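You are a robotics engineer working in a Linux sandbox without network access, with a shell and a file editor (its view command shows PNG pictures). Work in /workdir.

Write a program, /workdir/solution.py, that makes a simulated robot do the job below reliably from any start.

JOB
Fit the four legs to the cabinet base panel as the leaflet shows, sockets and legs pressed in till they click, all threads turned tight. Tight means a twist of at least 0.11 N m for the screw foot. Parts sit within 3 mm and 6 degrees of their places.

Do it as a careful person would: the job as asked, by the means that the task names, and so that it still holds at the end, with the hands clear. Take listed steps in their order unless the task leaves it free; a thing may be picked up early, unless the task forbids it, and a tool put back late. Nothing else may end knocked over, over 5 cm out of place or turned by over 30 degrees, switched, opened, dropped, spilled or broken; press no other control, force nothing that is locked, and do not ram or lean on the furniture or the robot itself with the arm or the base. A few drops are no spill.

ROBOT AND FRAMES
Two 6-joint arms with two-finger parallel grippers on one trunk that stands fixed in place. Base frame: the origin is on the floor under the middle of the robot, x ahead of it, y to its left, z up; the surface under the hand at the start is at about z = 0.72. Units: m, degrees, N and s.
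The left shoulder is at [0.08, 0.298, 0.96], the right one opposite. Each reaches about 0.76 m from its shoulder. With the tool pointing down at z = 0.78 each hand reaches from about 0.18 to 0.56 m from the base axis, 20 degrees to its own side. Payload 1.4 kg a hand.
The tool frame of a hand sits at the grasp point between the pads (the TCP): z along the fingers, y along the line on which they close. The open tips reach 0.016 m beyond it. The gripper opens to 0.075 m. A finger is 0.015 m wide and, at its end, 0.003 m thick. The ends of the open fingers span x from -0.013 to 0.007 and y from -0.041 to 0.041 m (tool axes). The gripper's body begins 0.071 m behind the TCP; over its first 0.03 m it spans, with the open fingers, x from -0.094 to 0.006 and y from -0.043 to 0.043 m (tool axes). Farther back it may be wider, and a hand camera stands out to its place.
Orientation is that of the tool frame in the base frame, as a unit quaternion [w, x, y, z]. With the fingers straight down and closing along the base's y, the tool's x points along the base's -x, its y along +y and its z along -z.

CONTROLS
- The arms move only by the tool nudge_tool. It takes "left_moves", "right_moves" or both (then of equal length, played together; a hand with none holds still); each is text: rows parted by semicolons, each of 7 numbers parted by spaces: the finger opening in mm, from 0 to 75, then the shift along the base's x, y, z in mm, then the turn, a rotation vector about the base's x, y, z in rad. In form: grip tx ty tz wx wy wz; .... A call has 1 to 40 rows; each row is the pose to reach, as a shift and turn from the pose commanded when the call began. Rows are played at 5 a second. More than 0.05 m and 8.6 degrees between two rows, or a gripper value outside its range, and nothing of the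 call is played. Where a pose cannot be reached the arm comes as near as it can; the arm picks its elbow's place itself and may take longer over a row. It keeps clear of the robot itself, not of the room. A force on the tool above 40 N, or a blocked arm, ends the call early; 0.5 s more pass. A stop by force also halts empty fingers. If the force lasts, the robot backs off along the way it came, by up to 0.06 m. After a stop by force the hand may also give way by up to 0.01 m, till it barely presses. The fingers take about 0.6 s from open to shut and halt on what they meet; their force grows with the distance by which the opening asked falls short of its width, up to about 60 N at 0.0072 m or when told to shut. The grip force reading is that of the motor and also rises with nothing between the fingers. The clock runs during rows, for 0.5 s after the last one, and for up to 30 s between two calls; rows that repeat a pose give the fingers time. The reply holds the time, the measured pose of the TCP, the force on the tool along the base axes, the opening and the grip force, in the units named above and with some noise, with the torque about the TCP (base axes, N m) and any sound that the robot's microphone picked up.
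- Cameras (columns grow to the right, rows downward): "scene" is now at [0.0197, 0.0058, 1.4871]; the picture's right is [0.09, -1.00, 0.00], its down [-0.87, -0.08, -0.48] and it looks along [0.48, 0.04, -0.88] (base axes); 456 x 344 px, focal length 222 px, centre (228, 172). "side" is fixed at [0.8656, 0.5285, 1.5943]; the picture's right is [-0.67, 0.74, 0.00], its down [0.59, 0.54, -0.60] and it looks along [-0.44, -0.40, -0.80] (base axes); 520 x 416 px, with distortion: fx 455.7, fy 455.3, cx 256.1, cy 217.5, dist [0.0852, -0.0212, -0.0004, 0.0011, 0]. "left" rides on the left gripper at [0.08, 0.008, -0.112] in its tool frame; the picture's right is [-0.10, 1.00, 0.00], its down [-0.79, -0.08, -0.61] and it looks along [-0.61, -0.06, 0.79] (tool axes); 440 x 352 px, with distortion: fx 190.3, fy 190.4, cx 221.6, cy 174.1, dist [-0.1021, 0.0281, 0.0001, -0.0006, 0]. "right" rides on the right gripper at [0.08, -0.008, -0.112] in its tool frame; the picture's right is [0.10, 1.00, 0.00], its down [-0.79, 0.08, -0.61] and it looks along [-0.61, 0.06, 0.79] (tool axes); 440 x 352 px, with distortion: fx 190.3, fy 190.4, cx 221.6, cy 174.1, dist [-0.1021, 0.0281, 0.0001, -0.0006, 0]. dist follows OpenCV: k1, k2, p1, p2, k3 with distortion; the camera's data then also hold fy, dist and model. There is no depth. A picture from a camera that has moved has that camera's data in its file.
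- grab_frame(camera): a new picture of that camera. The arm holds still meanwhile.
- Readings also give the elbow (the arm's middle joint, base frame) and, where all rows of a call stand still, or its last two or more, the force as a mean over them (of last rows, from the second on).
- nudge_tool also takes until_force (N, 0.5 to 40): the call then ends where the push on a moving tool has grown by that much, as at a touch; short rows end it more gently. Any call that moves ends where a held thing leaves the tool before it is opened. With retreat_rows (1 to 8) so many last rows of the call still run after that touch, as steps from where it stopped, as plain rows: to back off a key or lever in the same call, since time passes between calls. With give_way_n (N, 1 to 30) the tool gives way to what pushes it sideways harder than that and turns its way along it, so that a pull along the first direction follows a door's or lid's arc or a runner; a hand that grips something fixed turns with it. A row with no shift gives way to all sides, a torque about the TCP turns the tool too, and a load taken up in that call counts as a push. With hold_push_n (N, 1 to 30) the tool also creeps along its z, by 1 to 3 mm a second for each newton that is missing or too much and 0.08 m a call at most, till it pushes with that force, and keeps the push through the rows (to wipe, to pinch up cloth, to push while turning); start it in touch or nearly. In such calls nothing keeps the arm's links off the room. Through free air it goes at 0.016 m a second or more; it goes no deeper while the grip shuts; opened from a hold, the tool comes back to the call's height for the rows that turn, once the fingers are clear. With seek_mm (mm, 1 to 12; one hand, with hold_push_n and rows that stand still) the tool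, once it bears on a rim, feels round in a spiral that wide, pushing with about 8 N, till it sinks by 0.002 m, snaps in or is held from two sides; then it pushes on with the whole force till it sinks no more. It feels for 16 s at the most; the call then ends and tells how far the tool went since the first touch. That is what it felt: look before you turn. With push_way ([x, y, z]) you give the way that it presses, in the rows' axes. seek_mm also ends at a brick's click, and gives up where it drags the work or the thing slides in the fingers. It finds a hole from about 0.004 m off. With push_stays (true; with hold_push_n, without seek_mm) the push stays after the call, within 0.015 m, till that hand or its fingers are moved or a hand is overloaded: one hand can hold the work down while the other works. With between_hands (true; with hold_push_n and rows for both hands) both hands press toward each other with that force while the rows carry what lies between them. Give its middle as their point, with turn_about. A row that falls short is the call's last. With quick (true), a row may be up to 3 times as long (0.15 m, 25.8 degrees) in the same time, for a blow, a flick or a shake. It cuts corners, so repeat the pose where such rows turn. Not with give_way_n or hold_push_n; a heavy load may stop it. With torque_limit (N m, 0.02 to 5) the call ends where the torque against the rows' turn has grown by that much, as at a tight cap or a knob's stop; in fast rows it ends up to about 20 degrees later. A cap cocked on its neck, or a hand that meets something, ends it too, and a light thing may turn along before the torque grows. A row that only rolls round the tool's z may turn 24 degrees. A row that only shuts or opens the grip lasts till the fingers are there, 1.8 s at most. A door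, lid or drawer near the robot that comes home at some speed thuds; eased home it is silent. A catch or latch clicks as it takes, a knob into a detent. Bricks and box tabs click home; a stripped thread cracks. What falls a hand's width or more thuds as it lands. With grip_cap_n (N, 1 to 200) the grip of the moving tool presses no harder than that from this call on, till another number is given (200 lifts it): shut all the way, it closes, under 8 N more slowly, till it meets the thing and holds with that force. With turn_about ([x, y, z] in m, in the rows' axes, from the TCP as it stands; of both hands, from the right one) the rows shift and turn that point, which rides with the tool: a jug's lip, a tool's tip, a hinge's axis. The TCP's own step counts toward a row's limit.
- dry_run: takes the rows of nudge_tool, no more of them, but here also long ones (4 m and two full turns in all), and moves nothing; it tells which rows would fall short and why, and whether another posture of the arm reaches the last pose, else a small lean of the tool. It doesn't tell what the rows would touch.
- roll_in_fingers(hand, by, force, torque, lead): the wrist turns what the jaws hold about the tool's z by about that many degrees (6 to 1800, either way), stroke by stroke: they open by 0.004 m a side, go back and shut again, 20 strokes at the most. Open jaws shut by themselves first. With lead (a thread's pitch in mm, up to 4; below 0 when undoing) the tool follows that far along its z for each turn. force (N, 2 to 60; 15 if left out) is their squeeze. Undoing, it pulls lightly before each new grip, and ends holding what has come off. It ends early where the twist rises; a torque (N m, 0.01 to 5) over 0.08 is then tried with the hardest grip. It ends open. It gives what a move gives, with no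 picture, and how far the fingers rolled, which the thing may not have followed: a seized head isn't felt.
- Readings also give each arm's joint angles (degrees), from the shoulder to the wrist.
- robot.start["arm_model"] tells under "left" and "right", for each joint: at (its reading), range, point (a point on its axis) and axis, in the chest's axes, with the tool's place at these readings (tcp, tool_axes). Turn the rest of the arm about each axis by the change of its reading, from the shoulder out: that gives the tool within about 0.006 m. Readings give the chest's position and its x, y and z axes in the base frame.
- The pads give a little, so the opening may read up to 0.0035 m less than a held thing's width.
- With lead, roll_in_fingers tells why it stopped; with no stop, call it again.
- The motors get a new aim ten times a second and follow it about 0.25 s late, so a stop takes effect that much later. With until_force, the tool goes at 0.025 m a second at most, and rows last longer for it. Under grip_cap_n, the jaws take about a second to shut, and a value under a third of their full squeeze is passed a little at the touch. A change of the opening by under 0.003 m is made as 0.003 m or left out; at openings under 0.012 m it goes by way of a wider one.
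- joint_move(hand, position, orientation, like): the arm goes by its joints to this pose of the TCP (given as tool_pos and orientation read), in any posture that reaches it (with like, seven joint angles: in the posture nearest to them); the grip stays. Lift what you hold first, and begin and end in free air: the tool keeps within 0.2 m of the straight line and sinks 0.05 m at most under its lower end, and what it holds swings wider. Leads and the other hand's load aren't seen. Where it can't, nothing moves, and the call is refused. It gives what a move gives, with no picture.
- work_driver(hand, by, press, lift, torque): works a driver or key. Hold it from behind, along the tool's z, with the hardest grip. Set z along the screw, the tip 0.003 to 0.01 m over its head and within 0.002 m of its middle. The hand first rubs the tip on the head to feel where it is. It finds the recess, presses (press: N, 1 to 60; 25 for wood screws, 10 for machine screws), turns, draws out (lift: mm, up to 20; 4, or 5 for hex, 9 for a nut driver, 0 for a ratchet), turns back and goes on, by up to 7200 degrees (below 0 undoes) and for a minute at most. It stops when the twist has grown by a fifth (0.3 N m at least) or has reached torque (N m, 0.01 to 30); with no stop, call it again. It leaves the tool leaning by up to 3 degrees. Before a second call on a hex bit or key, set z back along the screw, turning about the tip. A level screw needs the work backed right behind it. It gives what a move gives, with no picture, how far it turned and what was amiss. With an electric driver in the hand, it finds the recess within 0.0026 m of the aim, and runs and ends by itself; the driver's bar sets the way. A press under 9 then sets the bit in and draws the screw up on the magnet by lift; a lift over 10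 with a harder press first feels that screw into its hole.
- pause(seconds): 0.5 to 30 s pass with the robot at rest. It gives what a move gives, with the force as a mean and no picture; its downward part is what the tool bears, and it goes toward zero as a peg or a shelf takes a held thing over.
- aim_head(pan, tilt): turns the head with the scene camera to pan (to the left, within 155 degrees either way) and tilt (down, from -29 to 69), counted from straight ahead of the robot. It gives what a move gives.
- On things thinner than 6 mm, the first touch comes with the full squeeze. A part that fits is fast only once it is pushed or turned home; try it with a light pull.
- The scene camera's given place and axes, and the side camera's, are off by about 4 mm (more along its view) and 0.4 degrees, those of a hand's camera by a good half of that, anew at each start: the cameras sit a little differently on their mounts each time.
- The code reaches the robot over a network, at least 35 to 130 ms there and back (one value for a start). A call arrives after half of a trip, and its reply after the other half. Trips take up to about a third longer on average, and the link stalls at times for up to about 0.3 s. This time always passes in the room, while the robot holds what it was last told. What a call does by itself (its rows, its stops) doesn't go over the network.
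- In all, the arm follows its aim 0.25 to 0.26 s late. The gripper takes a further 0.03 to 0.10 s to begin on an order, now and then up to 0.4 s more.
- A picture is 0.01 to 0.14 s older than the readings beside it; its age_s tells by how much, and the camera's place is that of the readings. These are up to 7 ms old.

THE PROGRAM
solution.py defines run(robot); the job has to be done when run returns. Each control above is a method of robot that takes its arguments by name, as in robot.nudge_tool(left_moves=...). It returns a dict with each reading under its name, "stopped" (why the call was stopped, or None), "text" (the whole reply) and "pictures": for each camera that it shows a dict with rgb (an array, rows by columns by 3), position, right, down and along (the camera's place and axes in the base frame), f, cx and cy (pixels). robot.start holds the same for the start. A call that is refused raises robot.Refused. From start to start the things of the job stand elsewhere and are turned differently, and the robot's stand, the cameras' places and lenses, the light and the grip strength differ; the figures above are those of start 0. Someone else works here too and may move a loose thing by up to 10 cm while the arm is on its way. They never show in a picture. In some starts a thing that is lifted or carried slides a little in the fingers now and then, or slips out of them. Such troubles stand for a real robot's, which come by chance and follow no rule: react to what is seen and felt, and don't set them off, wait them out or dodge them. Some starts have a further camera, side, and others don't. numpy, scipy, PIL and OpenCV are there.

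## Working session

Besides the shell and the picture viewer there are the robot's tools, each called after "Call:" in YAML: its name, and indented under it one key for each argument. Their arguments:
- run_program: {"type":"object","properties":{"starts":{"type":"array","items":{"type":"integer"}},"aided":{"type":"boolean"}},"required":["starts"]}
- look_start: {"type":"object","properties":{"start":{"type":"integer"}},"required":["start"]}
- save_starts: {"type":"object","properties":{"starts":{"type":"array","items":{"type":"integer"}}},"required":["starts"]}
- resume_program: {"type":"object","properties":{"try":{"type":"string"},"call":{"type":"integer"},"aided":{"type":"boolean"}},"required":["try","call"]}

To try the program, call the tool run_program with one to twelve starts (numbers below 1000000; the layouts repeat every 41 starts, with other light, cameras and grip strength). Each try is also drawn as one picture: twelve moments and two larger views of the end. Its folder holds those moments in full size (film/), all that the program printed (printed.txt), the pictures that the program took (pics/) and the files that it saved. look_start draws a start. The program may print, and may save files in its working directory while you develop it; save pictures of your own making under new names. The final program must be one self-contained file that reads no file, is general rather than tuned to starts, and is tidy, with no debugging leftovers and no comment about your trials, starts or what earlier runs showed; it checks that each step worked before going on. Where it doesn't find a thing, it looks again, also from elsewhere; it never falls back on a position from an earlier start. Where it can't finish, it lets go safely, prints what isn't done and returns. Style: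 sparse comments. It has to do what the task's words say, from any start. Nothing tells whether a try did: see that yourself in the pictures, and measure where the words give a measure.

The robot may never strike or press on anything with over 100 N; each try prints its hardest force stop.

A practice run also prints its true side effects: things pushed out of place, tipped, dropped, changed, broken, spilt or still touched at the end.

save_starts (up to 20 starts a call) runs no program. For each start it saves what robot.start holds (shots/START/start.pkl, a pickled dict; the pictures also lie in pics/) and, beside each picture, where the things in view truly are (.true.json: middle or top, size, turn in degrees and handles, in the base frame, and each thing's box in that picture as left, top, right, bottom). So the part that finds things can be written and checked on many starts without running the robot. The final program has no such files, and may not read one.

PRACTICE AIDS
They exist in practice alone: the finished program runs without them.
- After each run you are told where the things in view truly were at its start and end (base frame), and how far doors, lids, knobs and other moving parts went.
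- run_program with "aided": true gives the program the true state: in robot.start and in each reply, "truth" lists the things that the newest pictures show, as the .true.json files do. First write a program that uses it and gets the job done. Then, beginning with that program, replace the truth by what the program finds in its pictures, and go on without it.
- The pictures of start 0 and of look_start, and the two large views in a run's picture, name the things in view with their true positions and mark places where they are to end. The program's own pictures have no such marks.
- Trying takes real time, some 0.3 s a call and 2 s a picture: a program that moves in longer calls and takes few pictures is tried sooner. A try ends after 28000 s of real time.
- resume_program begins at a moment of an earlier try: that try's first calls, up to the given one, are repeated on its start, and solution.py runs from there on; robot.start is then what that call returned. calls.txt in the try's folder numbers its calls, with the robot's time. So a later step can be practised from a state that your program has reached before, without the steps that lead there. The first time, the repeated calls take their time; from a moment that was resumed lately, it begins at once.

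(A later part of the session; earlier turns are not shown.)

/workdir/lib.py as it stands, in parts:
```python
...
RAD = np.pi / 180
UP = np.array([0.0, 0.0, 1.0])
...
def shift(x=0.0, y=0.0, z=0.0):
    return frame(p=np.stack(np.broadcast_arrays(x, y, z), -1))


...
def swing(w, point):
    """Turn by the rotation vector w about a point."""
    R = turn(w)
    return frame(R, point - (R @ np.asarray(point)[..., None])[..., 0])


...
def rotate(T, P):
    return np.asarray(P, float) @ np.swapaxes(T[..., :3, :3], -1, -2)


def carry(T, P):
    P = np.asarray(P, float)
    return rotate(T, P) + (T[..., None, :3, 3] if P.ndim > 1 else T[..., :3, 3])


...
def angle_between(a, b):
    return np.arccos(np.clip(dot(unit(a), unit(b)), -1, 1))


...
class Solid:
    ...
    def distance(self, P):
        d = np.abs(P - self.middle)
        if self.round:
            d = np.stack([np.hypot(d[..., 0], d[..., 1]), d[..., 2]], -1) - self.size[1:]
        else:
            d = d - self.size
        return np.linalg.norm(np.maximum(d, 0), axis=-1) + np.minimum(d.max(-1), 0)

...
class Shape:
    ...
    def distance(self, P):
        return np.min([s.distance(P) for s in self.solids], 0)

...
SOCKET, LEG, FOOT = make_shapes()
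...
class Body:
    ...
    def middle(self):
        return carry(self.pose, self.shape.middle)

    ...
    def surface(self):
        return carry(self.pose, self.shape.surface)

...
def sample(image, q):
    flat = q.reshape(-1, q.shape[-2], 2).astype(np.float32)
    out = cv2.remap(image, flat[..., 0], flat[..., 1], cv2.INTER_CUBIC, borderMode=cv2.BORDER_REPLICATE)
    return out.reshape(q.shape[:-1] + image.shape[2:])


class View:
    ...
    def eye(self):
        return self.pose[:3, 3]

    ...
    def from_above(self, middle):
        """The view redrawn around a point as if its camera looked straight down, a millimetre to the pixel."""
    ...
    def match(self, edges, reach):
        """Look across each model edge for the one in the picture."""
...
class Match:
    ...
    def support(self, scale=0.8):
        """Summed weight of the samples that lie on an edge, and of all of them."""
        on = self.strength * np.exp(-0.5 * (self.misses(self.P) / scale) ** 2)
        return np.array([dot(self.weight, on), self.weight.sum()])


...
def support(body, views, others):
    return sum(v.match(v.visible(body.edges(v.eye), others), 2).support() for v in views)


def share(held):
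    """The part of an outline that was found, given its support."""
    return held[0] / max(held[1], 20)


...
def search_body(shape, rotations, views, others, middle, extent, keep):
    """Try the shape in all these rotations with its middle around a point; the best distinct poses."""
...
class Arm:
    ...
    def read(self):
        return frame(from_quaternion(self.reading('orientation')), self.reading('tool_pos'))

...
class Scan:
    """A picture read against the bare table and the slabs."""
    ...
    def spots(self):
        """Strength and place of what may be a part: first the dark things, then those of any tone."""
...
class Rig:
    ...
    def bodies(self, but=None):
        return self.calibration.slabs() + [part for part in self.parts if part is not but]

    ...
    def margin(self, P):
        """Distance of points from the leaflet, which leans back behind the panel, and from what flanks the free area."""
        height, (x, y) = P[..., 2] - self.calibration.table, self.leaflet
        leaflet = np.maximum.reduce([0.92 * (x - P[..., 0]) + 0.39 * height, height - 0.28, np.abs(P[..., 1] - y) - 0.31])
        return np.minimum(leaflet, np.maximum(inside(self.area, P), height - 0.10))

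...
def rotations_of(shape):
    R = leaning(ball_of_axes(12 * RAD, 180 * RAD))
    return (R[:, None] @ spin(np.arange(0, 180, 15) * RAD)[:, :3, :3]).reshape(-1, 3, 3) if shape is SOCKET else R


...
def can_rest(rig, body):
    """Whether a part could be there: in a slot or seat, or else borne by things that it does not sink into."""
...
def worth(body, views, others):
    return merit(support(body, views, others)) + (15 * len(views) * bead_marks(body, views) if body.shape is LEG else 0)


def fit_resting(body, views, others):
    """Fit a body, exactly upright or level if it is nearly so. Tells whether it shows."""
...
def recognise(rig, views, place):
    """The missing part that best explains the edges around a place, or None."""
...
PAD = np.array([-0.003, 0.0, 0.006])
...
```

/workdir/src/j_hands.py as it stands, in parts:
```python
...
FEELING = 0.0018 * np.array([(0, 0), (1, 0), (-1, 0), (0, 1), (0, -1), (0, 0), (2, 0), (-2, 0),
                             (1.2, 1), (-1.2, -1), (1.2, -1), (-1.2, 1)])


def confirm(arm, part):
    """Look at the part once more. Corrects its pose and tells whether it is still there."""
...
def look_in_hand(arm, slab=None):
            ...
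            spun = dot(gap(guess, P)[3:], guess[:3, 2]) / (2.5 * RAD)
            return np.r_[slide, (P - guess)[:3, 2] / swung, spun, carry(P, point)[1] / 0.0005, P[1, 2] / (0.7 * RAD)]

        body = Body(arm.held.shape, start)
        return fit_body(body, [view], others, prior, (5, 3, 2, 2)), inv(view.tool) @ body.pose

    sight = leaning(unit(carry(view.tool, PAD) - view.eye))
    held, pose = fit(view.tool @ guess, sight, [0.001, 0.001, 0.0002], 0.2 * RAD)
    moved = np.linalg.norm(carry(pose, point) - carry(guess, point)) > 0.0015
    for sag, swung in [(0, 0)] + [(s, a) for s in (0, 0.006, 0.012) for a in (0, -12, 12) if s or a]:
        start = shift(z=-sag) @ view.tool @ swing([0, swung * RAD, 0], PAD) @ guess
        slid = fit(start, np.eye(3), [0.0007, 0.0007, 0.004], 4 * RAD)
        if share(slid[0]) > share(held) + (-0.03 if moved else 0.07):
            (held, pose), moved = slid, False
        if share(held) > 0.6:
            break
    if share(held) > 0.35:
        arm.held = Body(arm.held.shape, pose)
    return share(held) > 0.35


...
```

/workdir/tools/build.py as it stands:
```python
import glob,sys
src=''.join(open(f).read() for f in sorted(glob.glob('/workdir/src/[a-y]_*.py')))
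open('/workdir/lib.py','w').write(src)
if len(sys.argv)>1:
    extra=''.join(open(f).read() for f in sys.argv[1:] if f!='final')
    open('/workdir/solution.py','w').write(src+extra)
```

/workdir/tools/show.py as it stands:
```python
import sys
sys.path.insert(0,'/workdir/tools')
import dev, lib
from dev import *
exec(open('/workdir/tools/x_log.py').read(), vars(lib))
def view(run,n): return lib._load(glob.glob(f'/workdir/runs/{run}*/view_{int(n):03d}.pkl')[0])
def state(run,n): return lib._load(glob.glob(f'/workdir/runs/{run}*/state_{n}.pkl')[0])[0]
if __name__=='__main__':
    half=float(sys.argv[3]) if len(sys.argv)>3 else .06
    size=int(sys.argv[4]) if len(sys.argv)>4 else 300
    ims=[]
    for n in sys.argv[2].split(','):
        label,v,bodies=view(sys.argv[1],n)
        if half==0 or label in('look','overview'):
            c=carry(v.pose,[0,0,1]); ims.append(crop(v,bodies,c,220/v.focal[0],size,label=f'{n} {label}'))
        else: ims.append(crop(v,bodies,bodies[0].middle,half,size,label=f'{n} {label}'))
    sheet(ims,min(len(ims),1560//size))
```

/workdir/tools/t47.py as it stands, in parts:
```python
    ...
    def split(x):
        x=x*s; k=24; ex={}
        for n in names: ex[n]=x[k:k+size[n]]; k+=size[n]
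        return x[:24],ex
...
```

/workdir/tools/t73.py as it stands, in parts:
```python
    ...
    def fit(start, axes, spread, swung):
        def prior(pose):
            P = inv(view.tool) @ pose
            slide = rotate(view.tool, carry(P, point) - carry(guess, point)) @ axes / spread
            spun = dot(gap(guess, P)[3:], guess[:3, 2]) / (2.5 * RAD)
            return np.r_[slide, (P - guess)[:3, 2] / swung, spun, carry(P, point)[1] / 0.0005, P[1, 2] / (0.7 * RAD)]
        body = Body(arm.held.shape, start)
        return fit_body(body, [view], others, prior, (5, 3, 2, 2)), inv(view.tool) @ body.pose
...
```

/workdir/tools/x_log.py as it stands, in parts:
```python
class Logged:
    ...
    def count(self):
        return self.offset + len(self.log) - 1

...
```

View /workdir/v/a.png

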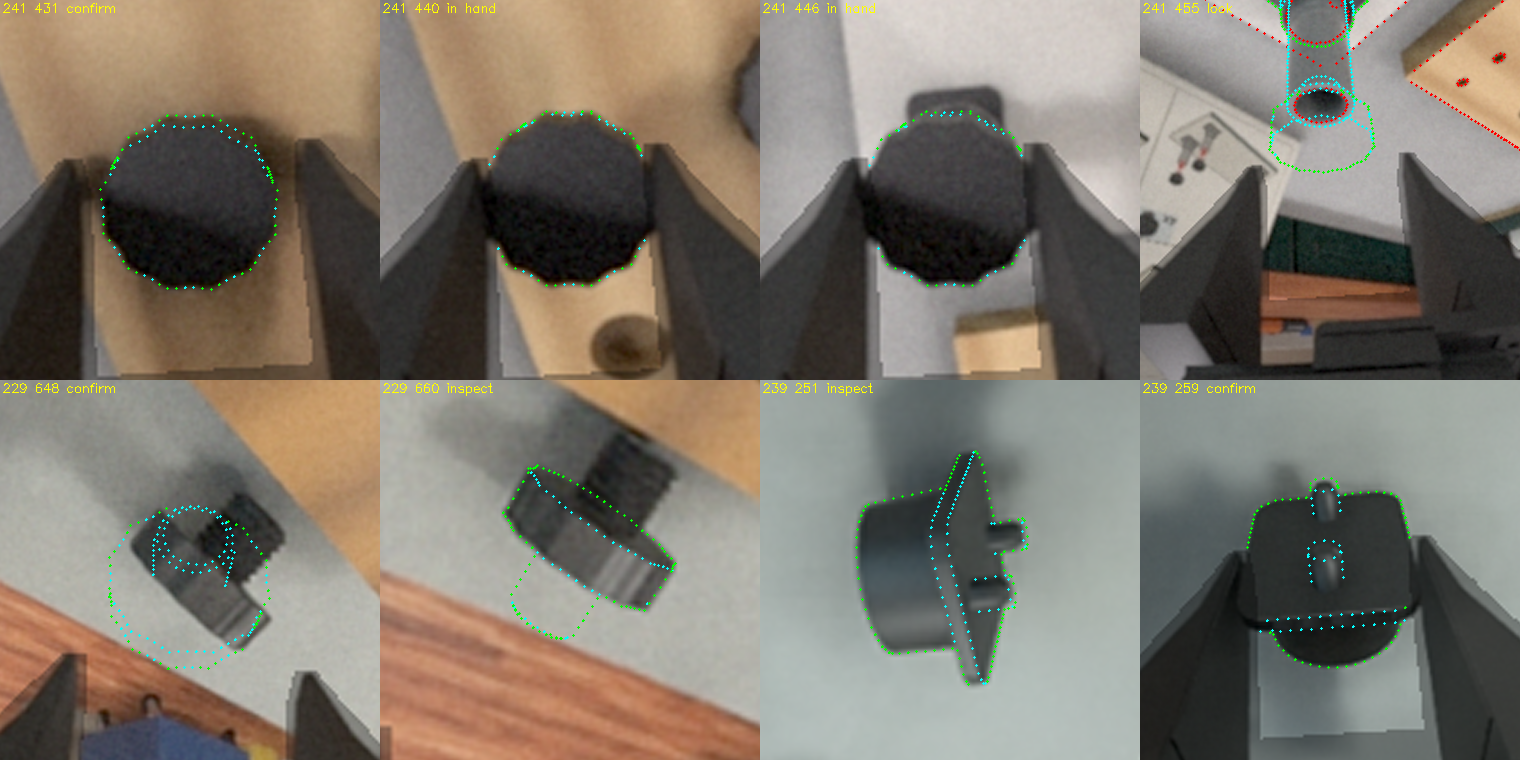

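```bash
cd /workdir && python3 - <<'E'
def sub(p,a,b):
    s=open(p).read(); assert s.count(a)==1,(p,a); open(p,'w').write(s.replace(a,b))
sub('src/j_hands.py','''    for sag, swung in [(0, 0)] + [(s, a) for s in (0, 0.006, 0.012) for a in (0, -12, 12) if s or a]:
        start = shift(z=-sag) @ view.tool @ swing([0, swung * RAD, 0], PAD) @ guess
        slid = fit(start, np.eye(3), [0.0007, 0.0007, 0.004], 4 * RAD)
        if share(slid[0]) > share(held) + (-0.03 if moved else 0.07):
            (held, pose), moved = slid, False
        if share(held) > 0.6:
            break
''','''    for (swung, play, enough), sag in product(SWINGS, (0, 0.006, 0.012, 0.018)):
        if moved or share(held) < enough:
            start = shift(z=-sag) @ view.tool @ swing([0, swung * RAD, 0], PAD) @ guess
            slid = fit(start, np.eye(3), [0.0007, 0.0007, 0.004 + sag / 2], play * RAD)
            if share(slid[0]) > share(held) + (-0.03 if moved else 0.07):
                held, pose = slid
            moved = False
''')
sub('src/j_hands.py','''                             (1.2, 1), (-1.2, -1), (1.2, -1), (-1.2, 1)])
''','''                             (1.2, 1), (-1.2, -1), (1.2, -1), (-1.2, 1)])
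# How a part may have swung in the fingers, give or take (degrees), and the share of outline that rules it out.
SWINGS = (0, 0.2, 0.75), (0, 4, 0.6), (-12, 4, 0.6), (12, 4, 0.6)
''')
E
python3 tools/build.py; cd tools; (python3 t73.py foot,socket > /tmp/o1.txt & python3 t73.py leg > /tmp/o2.txt; wait); cat /tmp/o1.txt /tmp/o2.txt | cut -c1-110
```

```text
152 223 socket 15 held 0.48/90 mv 2.8 -> 0.63/92 slide [ 0.1  0.3 -5. ] swing 0.0 axis-sight 49
152 223 socket 15 held 0.60/91 mv 0.1 -> 0.75/94 slide [-0.1  0.6 -1.6] swing -4.1 axis-sight 49
162 219 socket 0 held 0.63/97 mv 2.8 -> 0.74/99 slide [-0.   0.  -6.8] swing 0.1 axis-sight 36
170 442 foot 60 held 0.40/55 mv 0.4 -> 0.79/55 slide [ 0.1  0.1 -0. ] swing 11.9 axis-sight 95
179 240 socket -5 held 0.61/95 mv 0.3 -> 0.70/96 slide [ 1.2 -0.  -2. ] swing -0.0 axis-sight 30
189 86 socket 40 held 0.37/89 mv 1.1 -> 0.78/94 slide [-0.2 -1.  -5.7] swing -0.1 axis-sight 76
196 84 socket 30 held 0.42/95 mv 2.0 -> 0.51/100 slide [ 2.4 -0.2 -4.3] swing -5.7 axis-sight 64
196 84 socket 30 held 0.47/102 mv 0.9 -> 0.58/106 slide [ 0.5 -0.5 -3.6] swing -0.0 axis-sight 59
225 745 foot -5 held 0.79/43 mv 2.0 -> 0.79/42 slide [-0.3 -0.5  3.1] swing 0.0 axis-sight 29
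238 216 socket -20 held 0.54/100 mv 0.4 -> 0.68/94 slide [-0.7 -0.1 -0.2] swing 5.4 axis-sight 14
238 216 socket -20 held 0.57/92 mv 2.1 -> 0.87/101 slide [-0.1 -0.4 -0.7] swing -6.2 axis-sight 19
240 104 socket 0 held 0.58/90 mv 2.8 -> 0.85/93 slide [-0.1  0.4 -5.4] swing 0.0 axis-sight 36
131 280 leg 20 held 0.57/79 mv 0.2 -> 0.92/84 slide [ 0.3 -0.3 -9.7] swing -0.1 axis-sight 55
179 373 leg 0 held 0.83/69 mv 1.8 -> 0.81/70 slide [ 0.1 -0.2 -2.9] swing 0.1 axis-sight 36
189 342 leg 15 held 0.57/75 mv 0.0 -> 0.83/86 slide [ -0.   -0.1 -16.5] swing 0.0 axis-sight 50
194 366 leg 90 held 0.57/27 mv 1.0 -> 0.67/29 slide [ 0.1  0.1 -2.2] swing 2.0 axis-sight 125
194 460 leg -5 held 0.60/67 mv 0.1 -> 0.74/67 slide [ 0.2  1.1 -2.3] swing -0.0 axis-sight 30
194 510 leg -50 held 0.69/56 mv 0.4 -> 0.82/57 slide [-0.1  0.5 -2.6] swing -0.2 axis-sight 16
227 361 leg -50 held 0.70/58 mv 0.1 -> 0.79/60 slide [ 0.6 -0.5 -2.4] swing -0.1 axis-sight 15
238 352 leg 55 held 0.71/64 mv 0.8 -> 0.88/63 slide [ 0.2 -0.2 -4.3] swing -0.0 axis-sight 90
241 303 leg -55 held 0.69/59 mv 0.2 -> 0.80/61 slide [-0.   0.9 -2.6] swing -0.1 axis-sight 20
251 383 leg 0 held 0.54/69 mv 0.6 -> 0.89/82 slide [  0.5  -0.2 -22. ] swing 0.1 axis-sight 35
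```

```bash
cd /workdir/tools; ls ../runs/030_start229/view_6[5-7]*.pkl | xargs -n1 basename | tr '\n' ' '; grep -E "inspect" ../runs/030_start229/dev.txt | grep foot | cut -c1-140; cat > t74.py <<'E'
from show import *
rig=state('030_start229',660); bad=rig.parts.pop()
views=[view('030_start229',n)[1] for n in (657,660)]
print(rig.area, rig.margin(np.array([.578,-.607,.737])))
place=np.array([.57,-.601,.743]); others=rig.bodies(); above=[v.from_above(place) for v in views]
for b in search_body(FOOT,rotations_of(FOOT),above,others,place+.004*UP,(.024,.024,.016),6):
    ok=fit_resting(b,views,others)
    gaps=np.min([b.surface[:,2]-rig.calibration.table]+[o.distance(b.surface) for o in others],0)
    print(b.middle.round(3),round(angle_between(b.axis,UP)/RAD),ok,can_rest(rig,b),support(b,views,others),round(worth(b,views,others),1),round(gaps.min(),4),round(rig.margin(b.middle),3))
E
python3 t74.py
```

```text
view_654.pkl view_657.pkl view_660.pkl view_664.pkl view_677.pkl 55 117s inspect [0.576, -0.606, 0.742] foot[0.565, -0.609, 0.748]/95 0.38 TRUE[ 13.6   3.1 -11.2] tilt 55 est 94.9
660 1022s inspect [0.57, -0.601, 0.743] foot[0.578, -0.622, 0.749]/124 0.63 TRUE[ -0.2  16.5 -11.7] tilt 55 est 124.1
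701 1088s inspect [0.35, -0.455, 0.743] foot[0.349, -0.461, 0.738]/180 0.84 TRUE[-1.5 -0.6 -0.4] tilt 180 est 180.0
1002 1602s inspect [0.35, -0.455, 0.742] foot[0.351, -0.449, 0.745]/90 0.91 TRUE[-1.6  0.8 -0.8] tilt 90 est 89.7
[[ 0.42  0.91  0.82]
 [-0.    1.    0.57]
 [-0.58 -0.82  0.44]
 [ 0.01 -1.    0.7 ]] 0.08380031031397261
[ 0.58 -0.6   0.74] 48 True True [ 79.73 141.75] 37.2 0.0002 0.087
[ 0.58 -0.6   0.74] 56 True True [123.23 146.67] 79.2 -0.0006 0.086
[ 0.58 -0.62  0.75] 124 True True [106.05 174.81] 53.6 0.0003 0.069
[ 0.58 -0.61  0.75] 110 True True [ 79.99 164.44] 30.7 -0.0019 0.08
[ 0.57 -0.6   0.74] 107 True True [101.02 196.16] 42.2 -0.0037 0.087
[ 0.57 -0.62  0.75] 146 True False [ 87.07 188.96] 30.4 0.0059 0.075
```

```bash
cd /workdir && python3 - <<'E'
def sub(p,a,b):
    s=open(p).read(); assert s.count(a)==1,(p,a); open(p,'w').write(s.replace(a,b))
sub('src/j_hands.py','''    moved = np.linalg.norm(carry(pose, point) - carry(guess, point)) > 0.0015
''','''    change = rotate(view.tool, carry(pose, point) - carry(guess, point))
    sagged = np.linalg.norm(change) > 0.0015 and change[2] < 0
''')
sub('src/j_hands.py','if moved or share(held) < enough:','if sagged or share(held) < enough:')
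sub('src/j_hands.py','(-0.03 if moved else 0.07)','(-0.03 if sagged else 0.07)')
sub('src/j_hands.py','            moved = False\n','            sagged = False\n')
E
python3 tools/build.py; cd tools; ls ../runs/030_start229/view_0[45]*.pkl | xargs -n1 basename | tr '\n' ' '; cat > t74.py <<'E'
from show import *
rig=state('030_start229',660); bad=rig.parts.pop()
for ns,place in (((657,660),[.57,-.601,.743]),((49,52),[.576,-.606,.742])):
  try: views=[view('030_start229',n)[1] for n in ns]
  except Exception as e: print(e); continue
  place=np.array(place); dark,odd=Scan(views[0],rig).spots()
  print([(round(s,1),p.round(3)) for s,p in dark[:3]],[(round(s,1),p.round(3)) for s,p in odd[:3]])
  place=next((spot for _,spot in dark+odd if np.linalg.norm(spot-place)<.04),place); print(place.round(3))
  others=rig.bodies(); above=[v.from_above(place) for v in views]
  for b in search_body(FOOT,rotations_of(FOOT),above,others,place+.004*UP,(.024,.024,.016),12):
    ok=fit_resting(b,views,others)
    print(b.middle.round(3),round(angle_between(b.axis,UP)/RAD),ok,can_rest(rig,b),support(b,views,others),round(worth(b,views,others),1))
E
python3 t74.py | sed 's/np.float32//g; s/array//g'
```

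```text
view_043.pkl view_048.pkl view_052.pkl view_055.pkl [((2.7), ([ 0.57, -0.61,  0.74]))] [((5.2), ([ 0.57, -0.61,  0.74])), ((2.5), ([ 0.41, -0.51,  0.74]))]
[ 0.57 -0.61  0.74]
[ 0.58 -0.6   0.73] 48 True True [ 84.36 132.67] 44.6
[ 0.58 -0.6   0.73] 53 True True [ 95.46 145.51] 51.8
[ 0.58 -0.62  0.75] 124 True True [105.9  174.82] 53.4
[ 0.57 -0.61  0.75] 146 False False [ 79.68 188.43] 23.1
[ 0.57 -0.61  0.74] 118 True False [ 91.92 191.38] 34.5
[ 0.57 -0.61  0.75] 132 True True [ 85.54 183.8 ] 30.4
[ 0.57 -0.6   0.74] 107 True True [100.4 195.4] 41.8
[ 0.58 -0.61  0.75] 109 True True [ 79.91 163.41] 30.9
[ 0.57 -0.61  0.75] 143 True True [ 99.53 202.91] 38.7
[ 0.58 -0.61  0.74] 84 True False [ 81.67 170.59] 30.5
[ 0.58 -0.61  0.74] 70 True True [ 80.26 174.76] 27.8
[ 0.58 -0.62  0.73] 133 True False [ 87.39 171.94] 35.8
list index out of range
```

```bash
cd /workdir/tools; cat > t75.py <<'E'
# replay inspections of feet and sockets
from show import *
import re,os
def cases(pattern='0[23][0-9]_*'):
    for f in sorted(glob.glob(f'/workdir/runs/{pattern}/dev.txt')):
        run=f.split('/')[3]
        if int(run[:3])<23 or run[:3] in('024','025','026') or run in('029_start218',): continue
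        L=open(f).read().split('\n'); states=[int(m.group(1)) for l in L if (m:=re.search(r'-- state (\d+)',l))]
        calls=sorted(int(os.path.basename(p)[5:-4]) for p in glob.glob(f'/workdir/runs/{run}/view_*.pkl')); prev=0; seen=set()
        for l in L:
            m=re.match(r'(\d+) \d+s (inspect|overview|places|-- state|  push|  confirm|  in hand)',l)
            if not m: continue
            n=int(m.group(1))
            k=re.search(r'inspect \[(.*?)\] (foot|socket)\[(.*?)\]/(\d+) ([\d.]+) TRUE\[(.*?)\] tilt (\d+)',l)
            if k:
                vs=[c for c in calls if prev<c<=n]; st=[s for s in states if s>=n]
                est=np.array(eval(k.group(3))); true=est+np.array(k.group(6).split(),float)/1000
                key=tuple((true*50).round())
                if st and 2<=len(vs)<=3 and key not in seen:
                    seen.add(key); yield run,n,vs,st[0],np.array(eval(k.group(1))),k.group(2),est,true,int(k.group(7))
            prev=n
if __name__=='__main__':
  part=int(sys.argv[1]); out=[]; t0=time.time()
  for i,(run,n,vs,st,place,kind,est,true,tilt) in enumerate(cases()):
    if i%2!=part or kind not in sys.argv[2]: continue
    rig=state(run,st); shape={'foot':FOOT,'socket':SOCKET}[kind]
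    rig.parts=[p for p in rig.parts if np.linalg.norm(p.middle-est)>.01]; rig.missing=lambda:[shape]
    views=[view(run,c)[1] for c in vs[:2]]
    dark,odd=Scan(views[0],rig).spots(); place=next((s for _,s in dark+odd if np.linalg.norm(s-place)<.04),place)
    b=lib.recognise(rig,views,place)
    if b is None: print(run[-3:],n,kind,'none'); continue
    e=np.linalg.norm(b.middle-true)*1000; dt=angle_between(b.axis,UP)/RAD-tilt; sh=share(support(b,views,rig.bodies()))
    out.append((e,abs(dt),sh))
    if e>7 or abs(dt)>4.5: print(run[-3:],n,kind,tilt,'err %.1f tilt %.1f share %.2f'%(e,dt,sh),flush=True)
  o=np.array(out); print(len(o),'tilt err',np.percentile(o[:,1],[50,90]),'share',np.percentile(o[:,2],[0,5,10,25,50]),'t',round((time.time()-t0)/len(o),1))
E
export OMP_NUM_THREADS=1; (timeout 550 python3 t75.py 0 foot,socket > /tmp/o1.txt 2>&1 & timeout 550 python3 t75.py 1 foot,socket > /tmp/o2.txt 2>&1; wait); cat /tmp/o1.txt /tmp/o2.txt
```

```text
194 138 socket 0 err 50.7 tilt 0.0 share 0.91
196 1172 foot 0 err 22.4 tilt 180.0 share 0.79
201 140 socket 0 err 49.4 tilt 0.0 share 0.90
215 1116 foot 0 err 113.5 tilt 0.0 share 0.93
229 55 foot 55 err 15.9 tilt 36.3 share 0.50
93 tilt err [0.23 0.87] share [0.5  0.73 0.77 0.8  0.83] t 4.3
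165 177 socket 0 err 82.5 tilt 0.0 share 0.89
194 1058 foot 0 err 20.3 tilt 176.0 share 0.48
195 142 socket 0 err 55.1 tilt 0.0 share 0.87
196 194 socket 36 err 112.1 tilt -36.0 share 0.84
215 1071 foot 90 err 120.5 tilt 0.1 share 0.90
92 tilt err [0.12 0.71] share [0.48 0.71 0.74 0.78 0.83] t 4.1
```

```bash
cd /workdir; wc -l src/*.py; cat src/i_plan.py
```

```text
  222 src/a_geom.py
  218 src/b_shapes.py
  246 src/c_view.py
  194 src/d_calib.py
  217 src/e_arm.py
   86 src/f_scan.py
  110 src/g_rig.py
  170 src/h_survey.py
  185 src/i_plan.py
  314 src/j_hands.py
   83 src/k_job.py
 2045 total


# ---------------------------------------------------------------- planning grasps

PAD = np.array([-0.003, 0.0, 0.006])
AZIMUTHS, PITCHES = np.arange(0, 360, 10) * RAD, np.arange(-175, 181, 5) * RAD
GRIP_DEPTH = {SOCKET: (0.008, 0.012), LEG: (0.018, 0.067), FOOT: (0.0005, 0.0115)}
REST_TILTS = {SOCKET: (0, 88), LEG: (0, 90), FOOT: (0, 55, 90)}
SPARE, HOVER, DEAR = 0.013, 0.04, 7


def grasp(shape, azimuth, pitch, depth=None):
    """The tool's pose in the part's frame; the fingers close across the part's axis."""
    depth = depth or np.interp(np.abs(pitch), [60 * RAD, 120 * RAD], GRIP_DEPTH[shape])
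    return shift(z=-depth) @ spin(azimuth) @ FLIPPED @ spin(-np.asarray(pitch), 1) @ shift(*-PAD)


GRASPS = {shape: grasp(shape, AZIMUTHS[None], PITCHES[:, None]) for shape in SET_HEIGHT}
CROSSWISE = PITCHES[np.abs(np.cos(PITCHES)) < 0.6][::2, None]
GRASPS[LEG] = np.vstack([GRASPS[LEG], grasp(LEG, AZIMUTHS[None], CROSSWISE) @ shift(z=-0.006)]
                        + [grasp(LEG, AZIMUTHS[None], CROSSWISE, depth) for depth in (0.01, LEG_LENGTH - 0.01)])


def backed(tool, distance):
    """The tool drawn back as nearly upward as the open fingers allow."""
    closing = tool[..., :3, 1]
    return frame(p=distance * unit(UP - closing * closing[..., 2:])) @ tool


def hand_cost(rig, arm, body, tools, mover, heights=(0, 0.015, 0.045)):
    """Cost of these tool poses at a body, with the way to them; the mover is the part that the body stands for."""
    tilt = angle_between(tools[..., :3, 2], -UP)
    near = np.linalg.norm((body.middle - arm.chain.base)[:2]) < 0.8
    cost = np.where(near & (tilt < 62 * RAD), (tilt / (45 * RAD)) ** 2, np.inf)
    live = np.isfinite(cost)
    if live.any():
        cost[live] += np.maximum(*(arm.strain(backed(tools[live], h)) for h in (0, heights[-1])))
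    spare = np.full(cost.shape, np.inf)
    for h, wider in [(0, 0)] + [(h, SPARE) for h in heights]:
        live = np.isfinite(cost) & (spare > -0.004)
        if live.any():
            points = hand_points(WIDTH[body.shape] + wider)
            P = carry(backed(tools[live], h), points)
            room = rig.clearance(P, mover)
            if wider:
                room = np.minimum(room, body.distance(P))
            spare[live] = np.minimum(spare[live], (room - 0.001 - 0.08 * np.clip(0.004 - points[:, 2], 0, 0.1)).min(-1))
    return cost + np.where(spare > -0.004, np.interp(spare, [-0.004, -0.0001, 0, 0.004], [2 * DEAR, DEAR, 0.6, 0]), np.inf)


def grasp_costs(rig, body, mover):
    """For each arm, the cost of every grasp (pitch by azimuth) of the body."""
    way = np.vstack([body.surface, body.surface + 0.02 * UP])
    blocked = body is not mover and any(p.distance(way).min() < 0.004 for p in rig.parts if p is not mover and p.seat is None)
    shallow = 150 * np.linalg.norm(carry(GRASPS[body.shape], PAD)[..., :2], axis=-1)
    costs = np.array([hand_cost(rig, arm, body, body.pose @ GRASPS[body.shape], mover) for arm in rig.arms])
    return costs + (np.inf if blocked else shallow)


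def paired(pick, put):
    """Cost of taking and setting down with one grasp, by spin of the goal, arm, pitch and azimuth."""
    return np.array([pick + np.roll(put, -k, -1) for k in range(len(AZIMUTHS))])


def seat_spins(shape):
    """Cost of each spin of a part in its seat: a socket's dowels allow two."""
    return np.where((shape is not SOCKET) | (np.abs(np.sin(AZIMUTHS)) < 1e-6), 0, np.inf)


class Move:
    """The cheapest way to bring a part to a goal with one grasp."""

    def __init__(self, rig, part, goal, pick, put, spins):
        cost = paired(pick, put) + spins[:, None, None, None]
        k, a, i, j = np.unravel_index(cost.argmin(), cost.shape)
        self.cost, self.arm, self.part, self.hold = cost.min(), rig.arms[a], part, GRASPS[part.shape][i, j]
        self.goal = Part(part.shape, goal.pose @ spin(AZIMUTHS[k]), rig.calibration, goal.slab, goal.seat)


def cheapest(moves):
    return min(moves, key=lambda move: move.cost + (2 if move.goal.seat is None else 0))


def free_spots(rig, mover):
    """Roomy places on the table in easy reach: of each arm, and of both."""
    grid = np.stack(np.meshgrid(np.arange(0.26, 0.62, 0.015), np.arange(-0.65, 0.65, 0.015), rig.calibration.table), -1).reshape(-1, 3)
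    room = np.min([body.distance(grid + 0.01 * UP) for body in rig.bodies(mover)] + [inside(rig.area, grid) - 0.03], 0)
    cramp = np.where(room > 0.045, 3 * np.maximum(0.1 - room, 0), np.inf)
    reach = [np.abs(np.linalg.norm((grid - arm.chain.base)[:, :2], axis=1) - 0.33) + 0.1 * np.abs(grid[:, 1] - arm.chain.base[1])
             for arm in rig.arms]
    return [grid[(cramp + r).argmin()] for r in reach + [np.maximum(*reach)]]


def resting(rig, shape, spot, tilt=0.0, heading=0.0):
    pose = spin(heading) @ spin(tilt, 1)
    lowest = rotate(pose @ spin(AZIMUTHS), shape.corners)[..., 2].min()
    return Part(shape, shift(*spot - rotate(pose, shape.middle) * [1, 1, 0] - lowest * UP) @ pose, rig.calibration)


def detour(rig, part, pick, put=None):
    """A move that sets the part down where it can be taken for the goal with these grasp costs."""
    shape, spots, n = part.shape, free_spots(rig, part), len(AZIMUTHS)
    upright = [grasp_costs(rig, resting(rig, shape, spot), part) for spot in spots]
    moves = []
    for tilt in REST_TILTS[shape]:
        for spot, standing in zip(spots, upright):
            for heading in AZIMUTHS[::4] if tilt else [0]:
                rest = resting(rig, shape, spot, tilt * RAD, heading)
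                costs = grasp_costs(rig, rest, part) if tilt else standing
                onward = np.zeros(n)
                if put is not None:
                    direct = paired(costs, put).min((1, 2, 3))
                    onward = np.array([(np.roll(direct, k) + seat_spins(shape)).min() for k in range(n)])
                if tilt:
                    onward = np.minimum(onward, 4 + min(paired(costs, other).min() for other in upright))
                moves.append(Move(rig, part, rest, pick, costs, onward))
        if cheapest(moves).cost < DEAR:
            break
    return cheapest(moves)


def in_the_way(rig, part, body):
    """Whether the hand could get at the body were it not for this part."""
    if np.linalg.norm(part.middle - body.middle) > 0.13:
        return False
    rest = copy(rig)
    rest.parts = [other for other in rig.parts if other is not part]
    return grasp_costs(rest, body, body).min() < DEAR


class Push:
    """The best stroke of the shut fingertips, just under a part's top, that moves it toward open table."""

    def __init__(self, rig, part):
        self.arm, self.part, self.cost = rig.nearest_arm(part.middle), part, np.inf
        P, leans = part.surface, frame(leaning(ball_of_axes(15 * RAD, 45 * RAD)))
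        tip = P[P[:, 2] > P[:, 2].max() - 0.004].mean(0) - 0.007 * UP
        tools = (shift(*tip) @ leans[:, None] @ spin(AZIMUTHS[::3]) @ FLIPPED @ shift(z=-FINGER[0, 0])).reshape(-1, 4, 4)
        for way in ring(16):
            room = min([body.distance(P + 0.03 * way).min() for body in rig.bodies(part)] + [rig.margin(P + 0.05 * way).min()])
            paths = frame(p=np.outer(np.linspace(-0.035, 0.02, 4), way))[:, None] @ tools
            hand = carry(paths, hand_points(0))
            fits = (rig.clearance(hand, part).min((0, 2)) > 0.003) & (part.distance(hand[0]).min(1) > 0.006) & (room > 0.012)
            cost = np.where(fits, self.arm.strain(paths).max(0) + angle_between(tools[:, :3, 2], -UP), np.inf)
            cost += 100 * max(0.03 - room, 0) + 0.5 + 0.5 * dot(way, unit(part.middle - self.arm.chain.base))
            if cost.min() < self.cost:
                self.cost, self.path = cost.min(), paths[:, cost.argmin()]


def plan(rig, shape):
    """The next move for this shape: far seats first, each with the part that suits the whole best."""
    parts = [part for part in rig.parts if part.shape is shape and part.seat is None]
    seats = sorted(rig.open_seats(shape), key=lambda s: -np.linalg.norm((s.middle - rig.nearest_arm(s.middle).chain.base)[:2]))
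    seats = seats[:len(parts)]
    picks = [grasp_costs(rig, part, part) for part in parts]
    puts = [[grasp_costs(rig, seat, part) for part in parts] for seat in seats]
    moves = [[Move(rig, part, seat, pick, put, seat_spins(shape)) for part, pick, put in zip(parts, picks, row)]
             for seat, row in zip(seats, puts)]

    def price(move):
        return min(move.cost, DEAR) + 2 * np.linalg.norm(move.part.middle - move.goal.middle)

    order = min(permutations(range(len(parts)), len(seats)), key=lambda o: sum(price(row[k]) for row, k in zip(moves, o)))
    options = [move for row in moves for move in row]
    for row, costs, k in zip(moves, puts, order):
        if row[k].cost < DEAR:
            return row[k]
        if costs[k].min() < DEAR and np.isfinite(picks[k]).any():
            options.append(detour(rig, parts[k], picks[k], costs[k]))
            if options[-1].cost < DEAR:
                return options[-1]
    if cheapest(options).cost > DEAR:
        cramped = [seat for seat, row in zip(seats, puts) if np.min(row) > DEAR]
        cramped += [part for part, pick in zip(parts, picks) if pick.min() > DEAR]
        for part in rig.parts:
            if part.seat is None and any(in_the_way(rig, part, body) for body in cramped if body is not part):
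                options.append(detour(rig, part, grasp_costs(rig, part, part)))
    if cheapest(options).cost > DEAR:
        for part, pick in zip(parts, picks):
            if pick.min() > DEAR and (push := Push(rig, part)).cost < DEAR:
                return push
    if np.isfinite(cheapest(options).cost):
        return cheapest(options)
    rig.parts = [part for part in rig.parts if part not in parts]
    raise Setback(f'no {shape.name} can be brought to its place')
```

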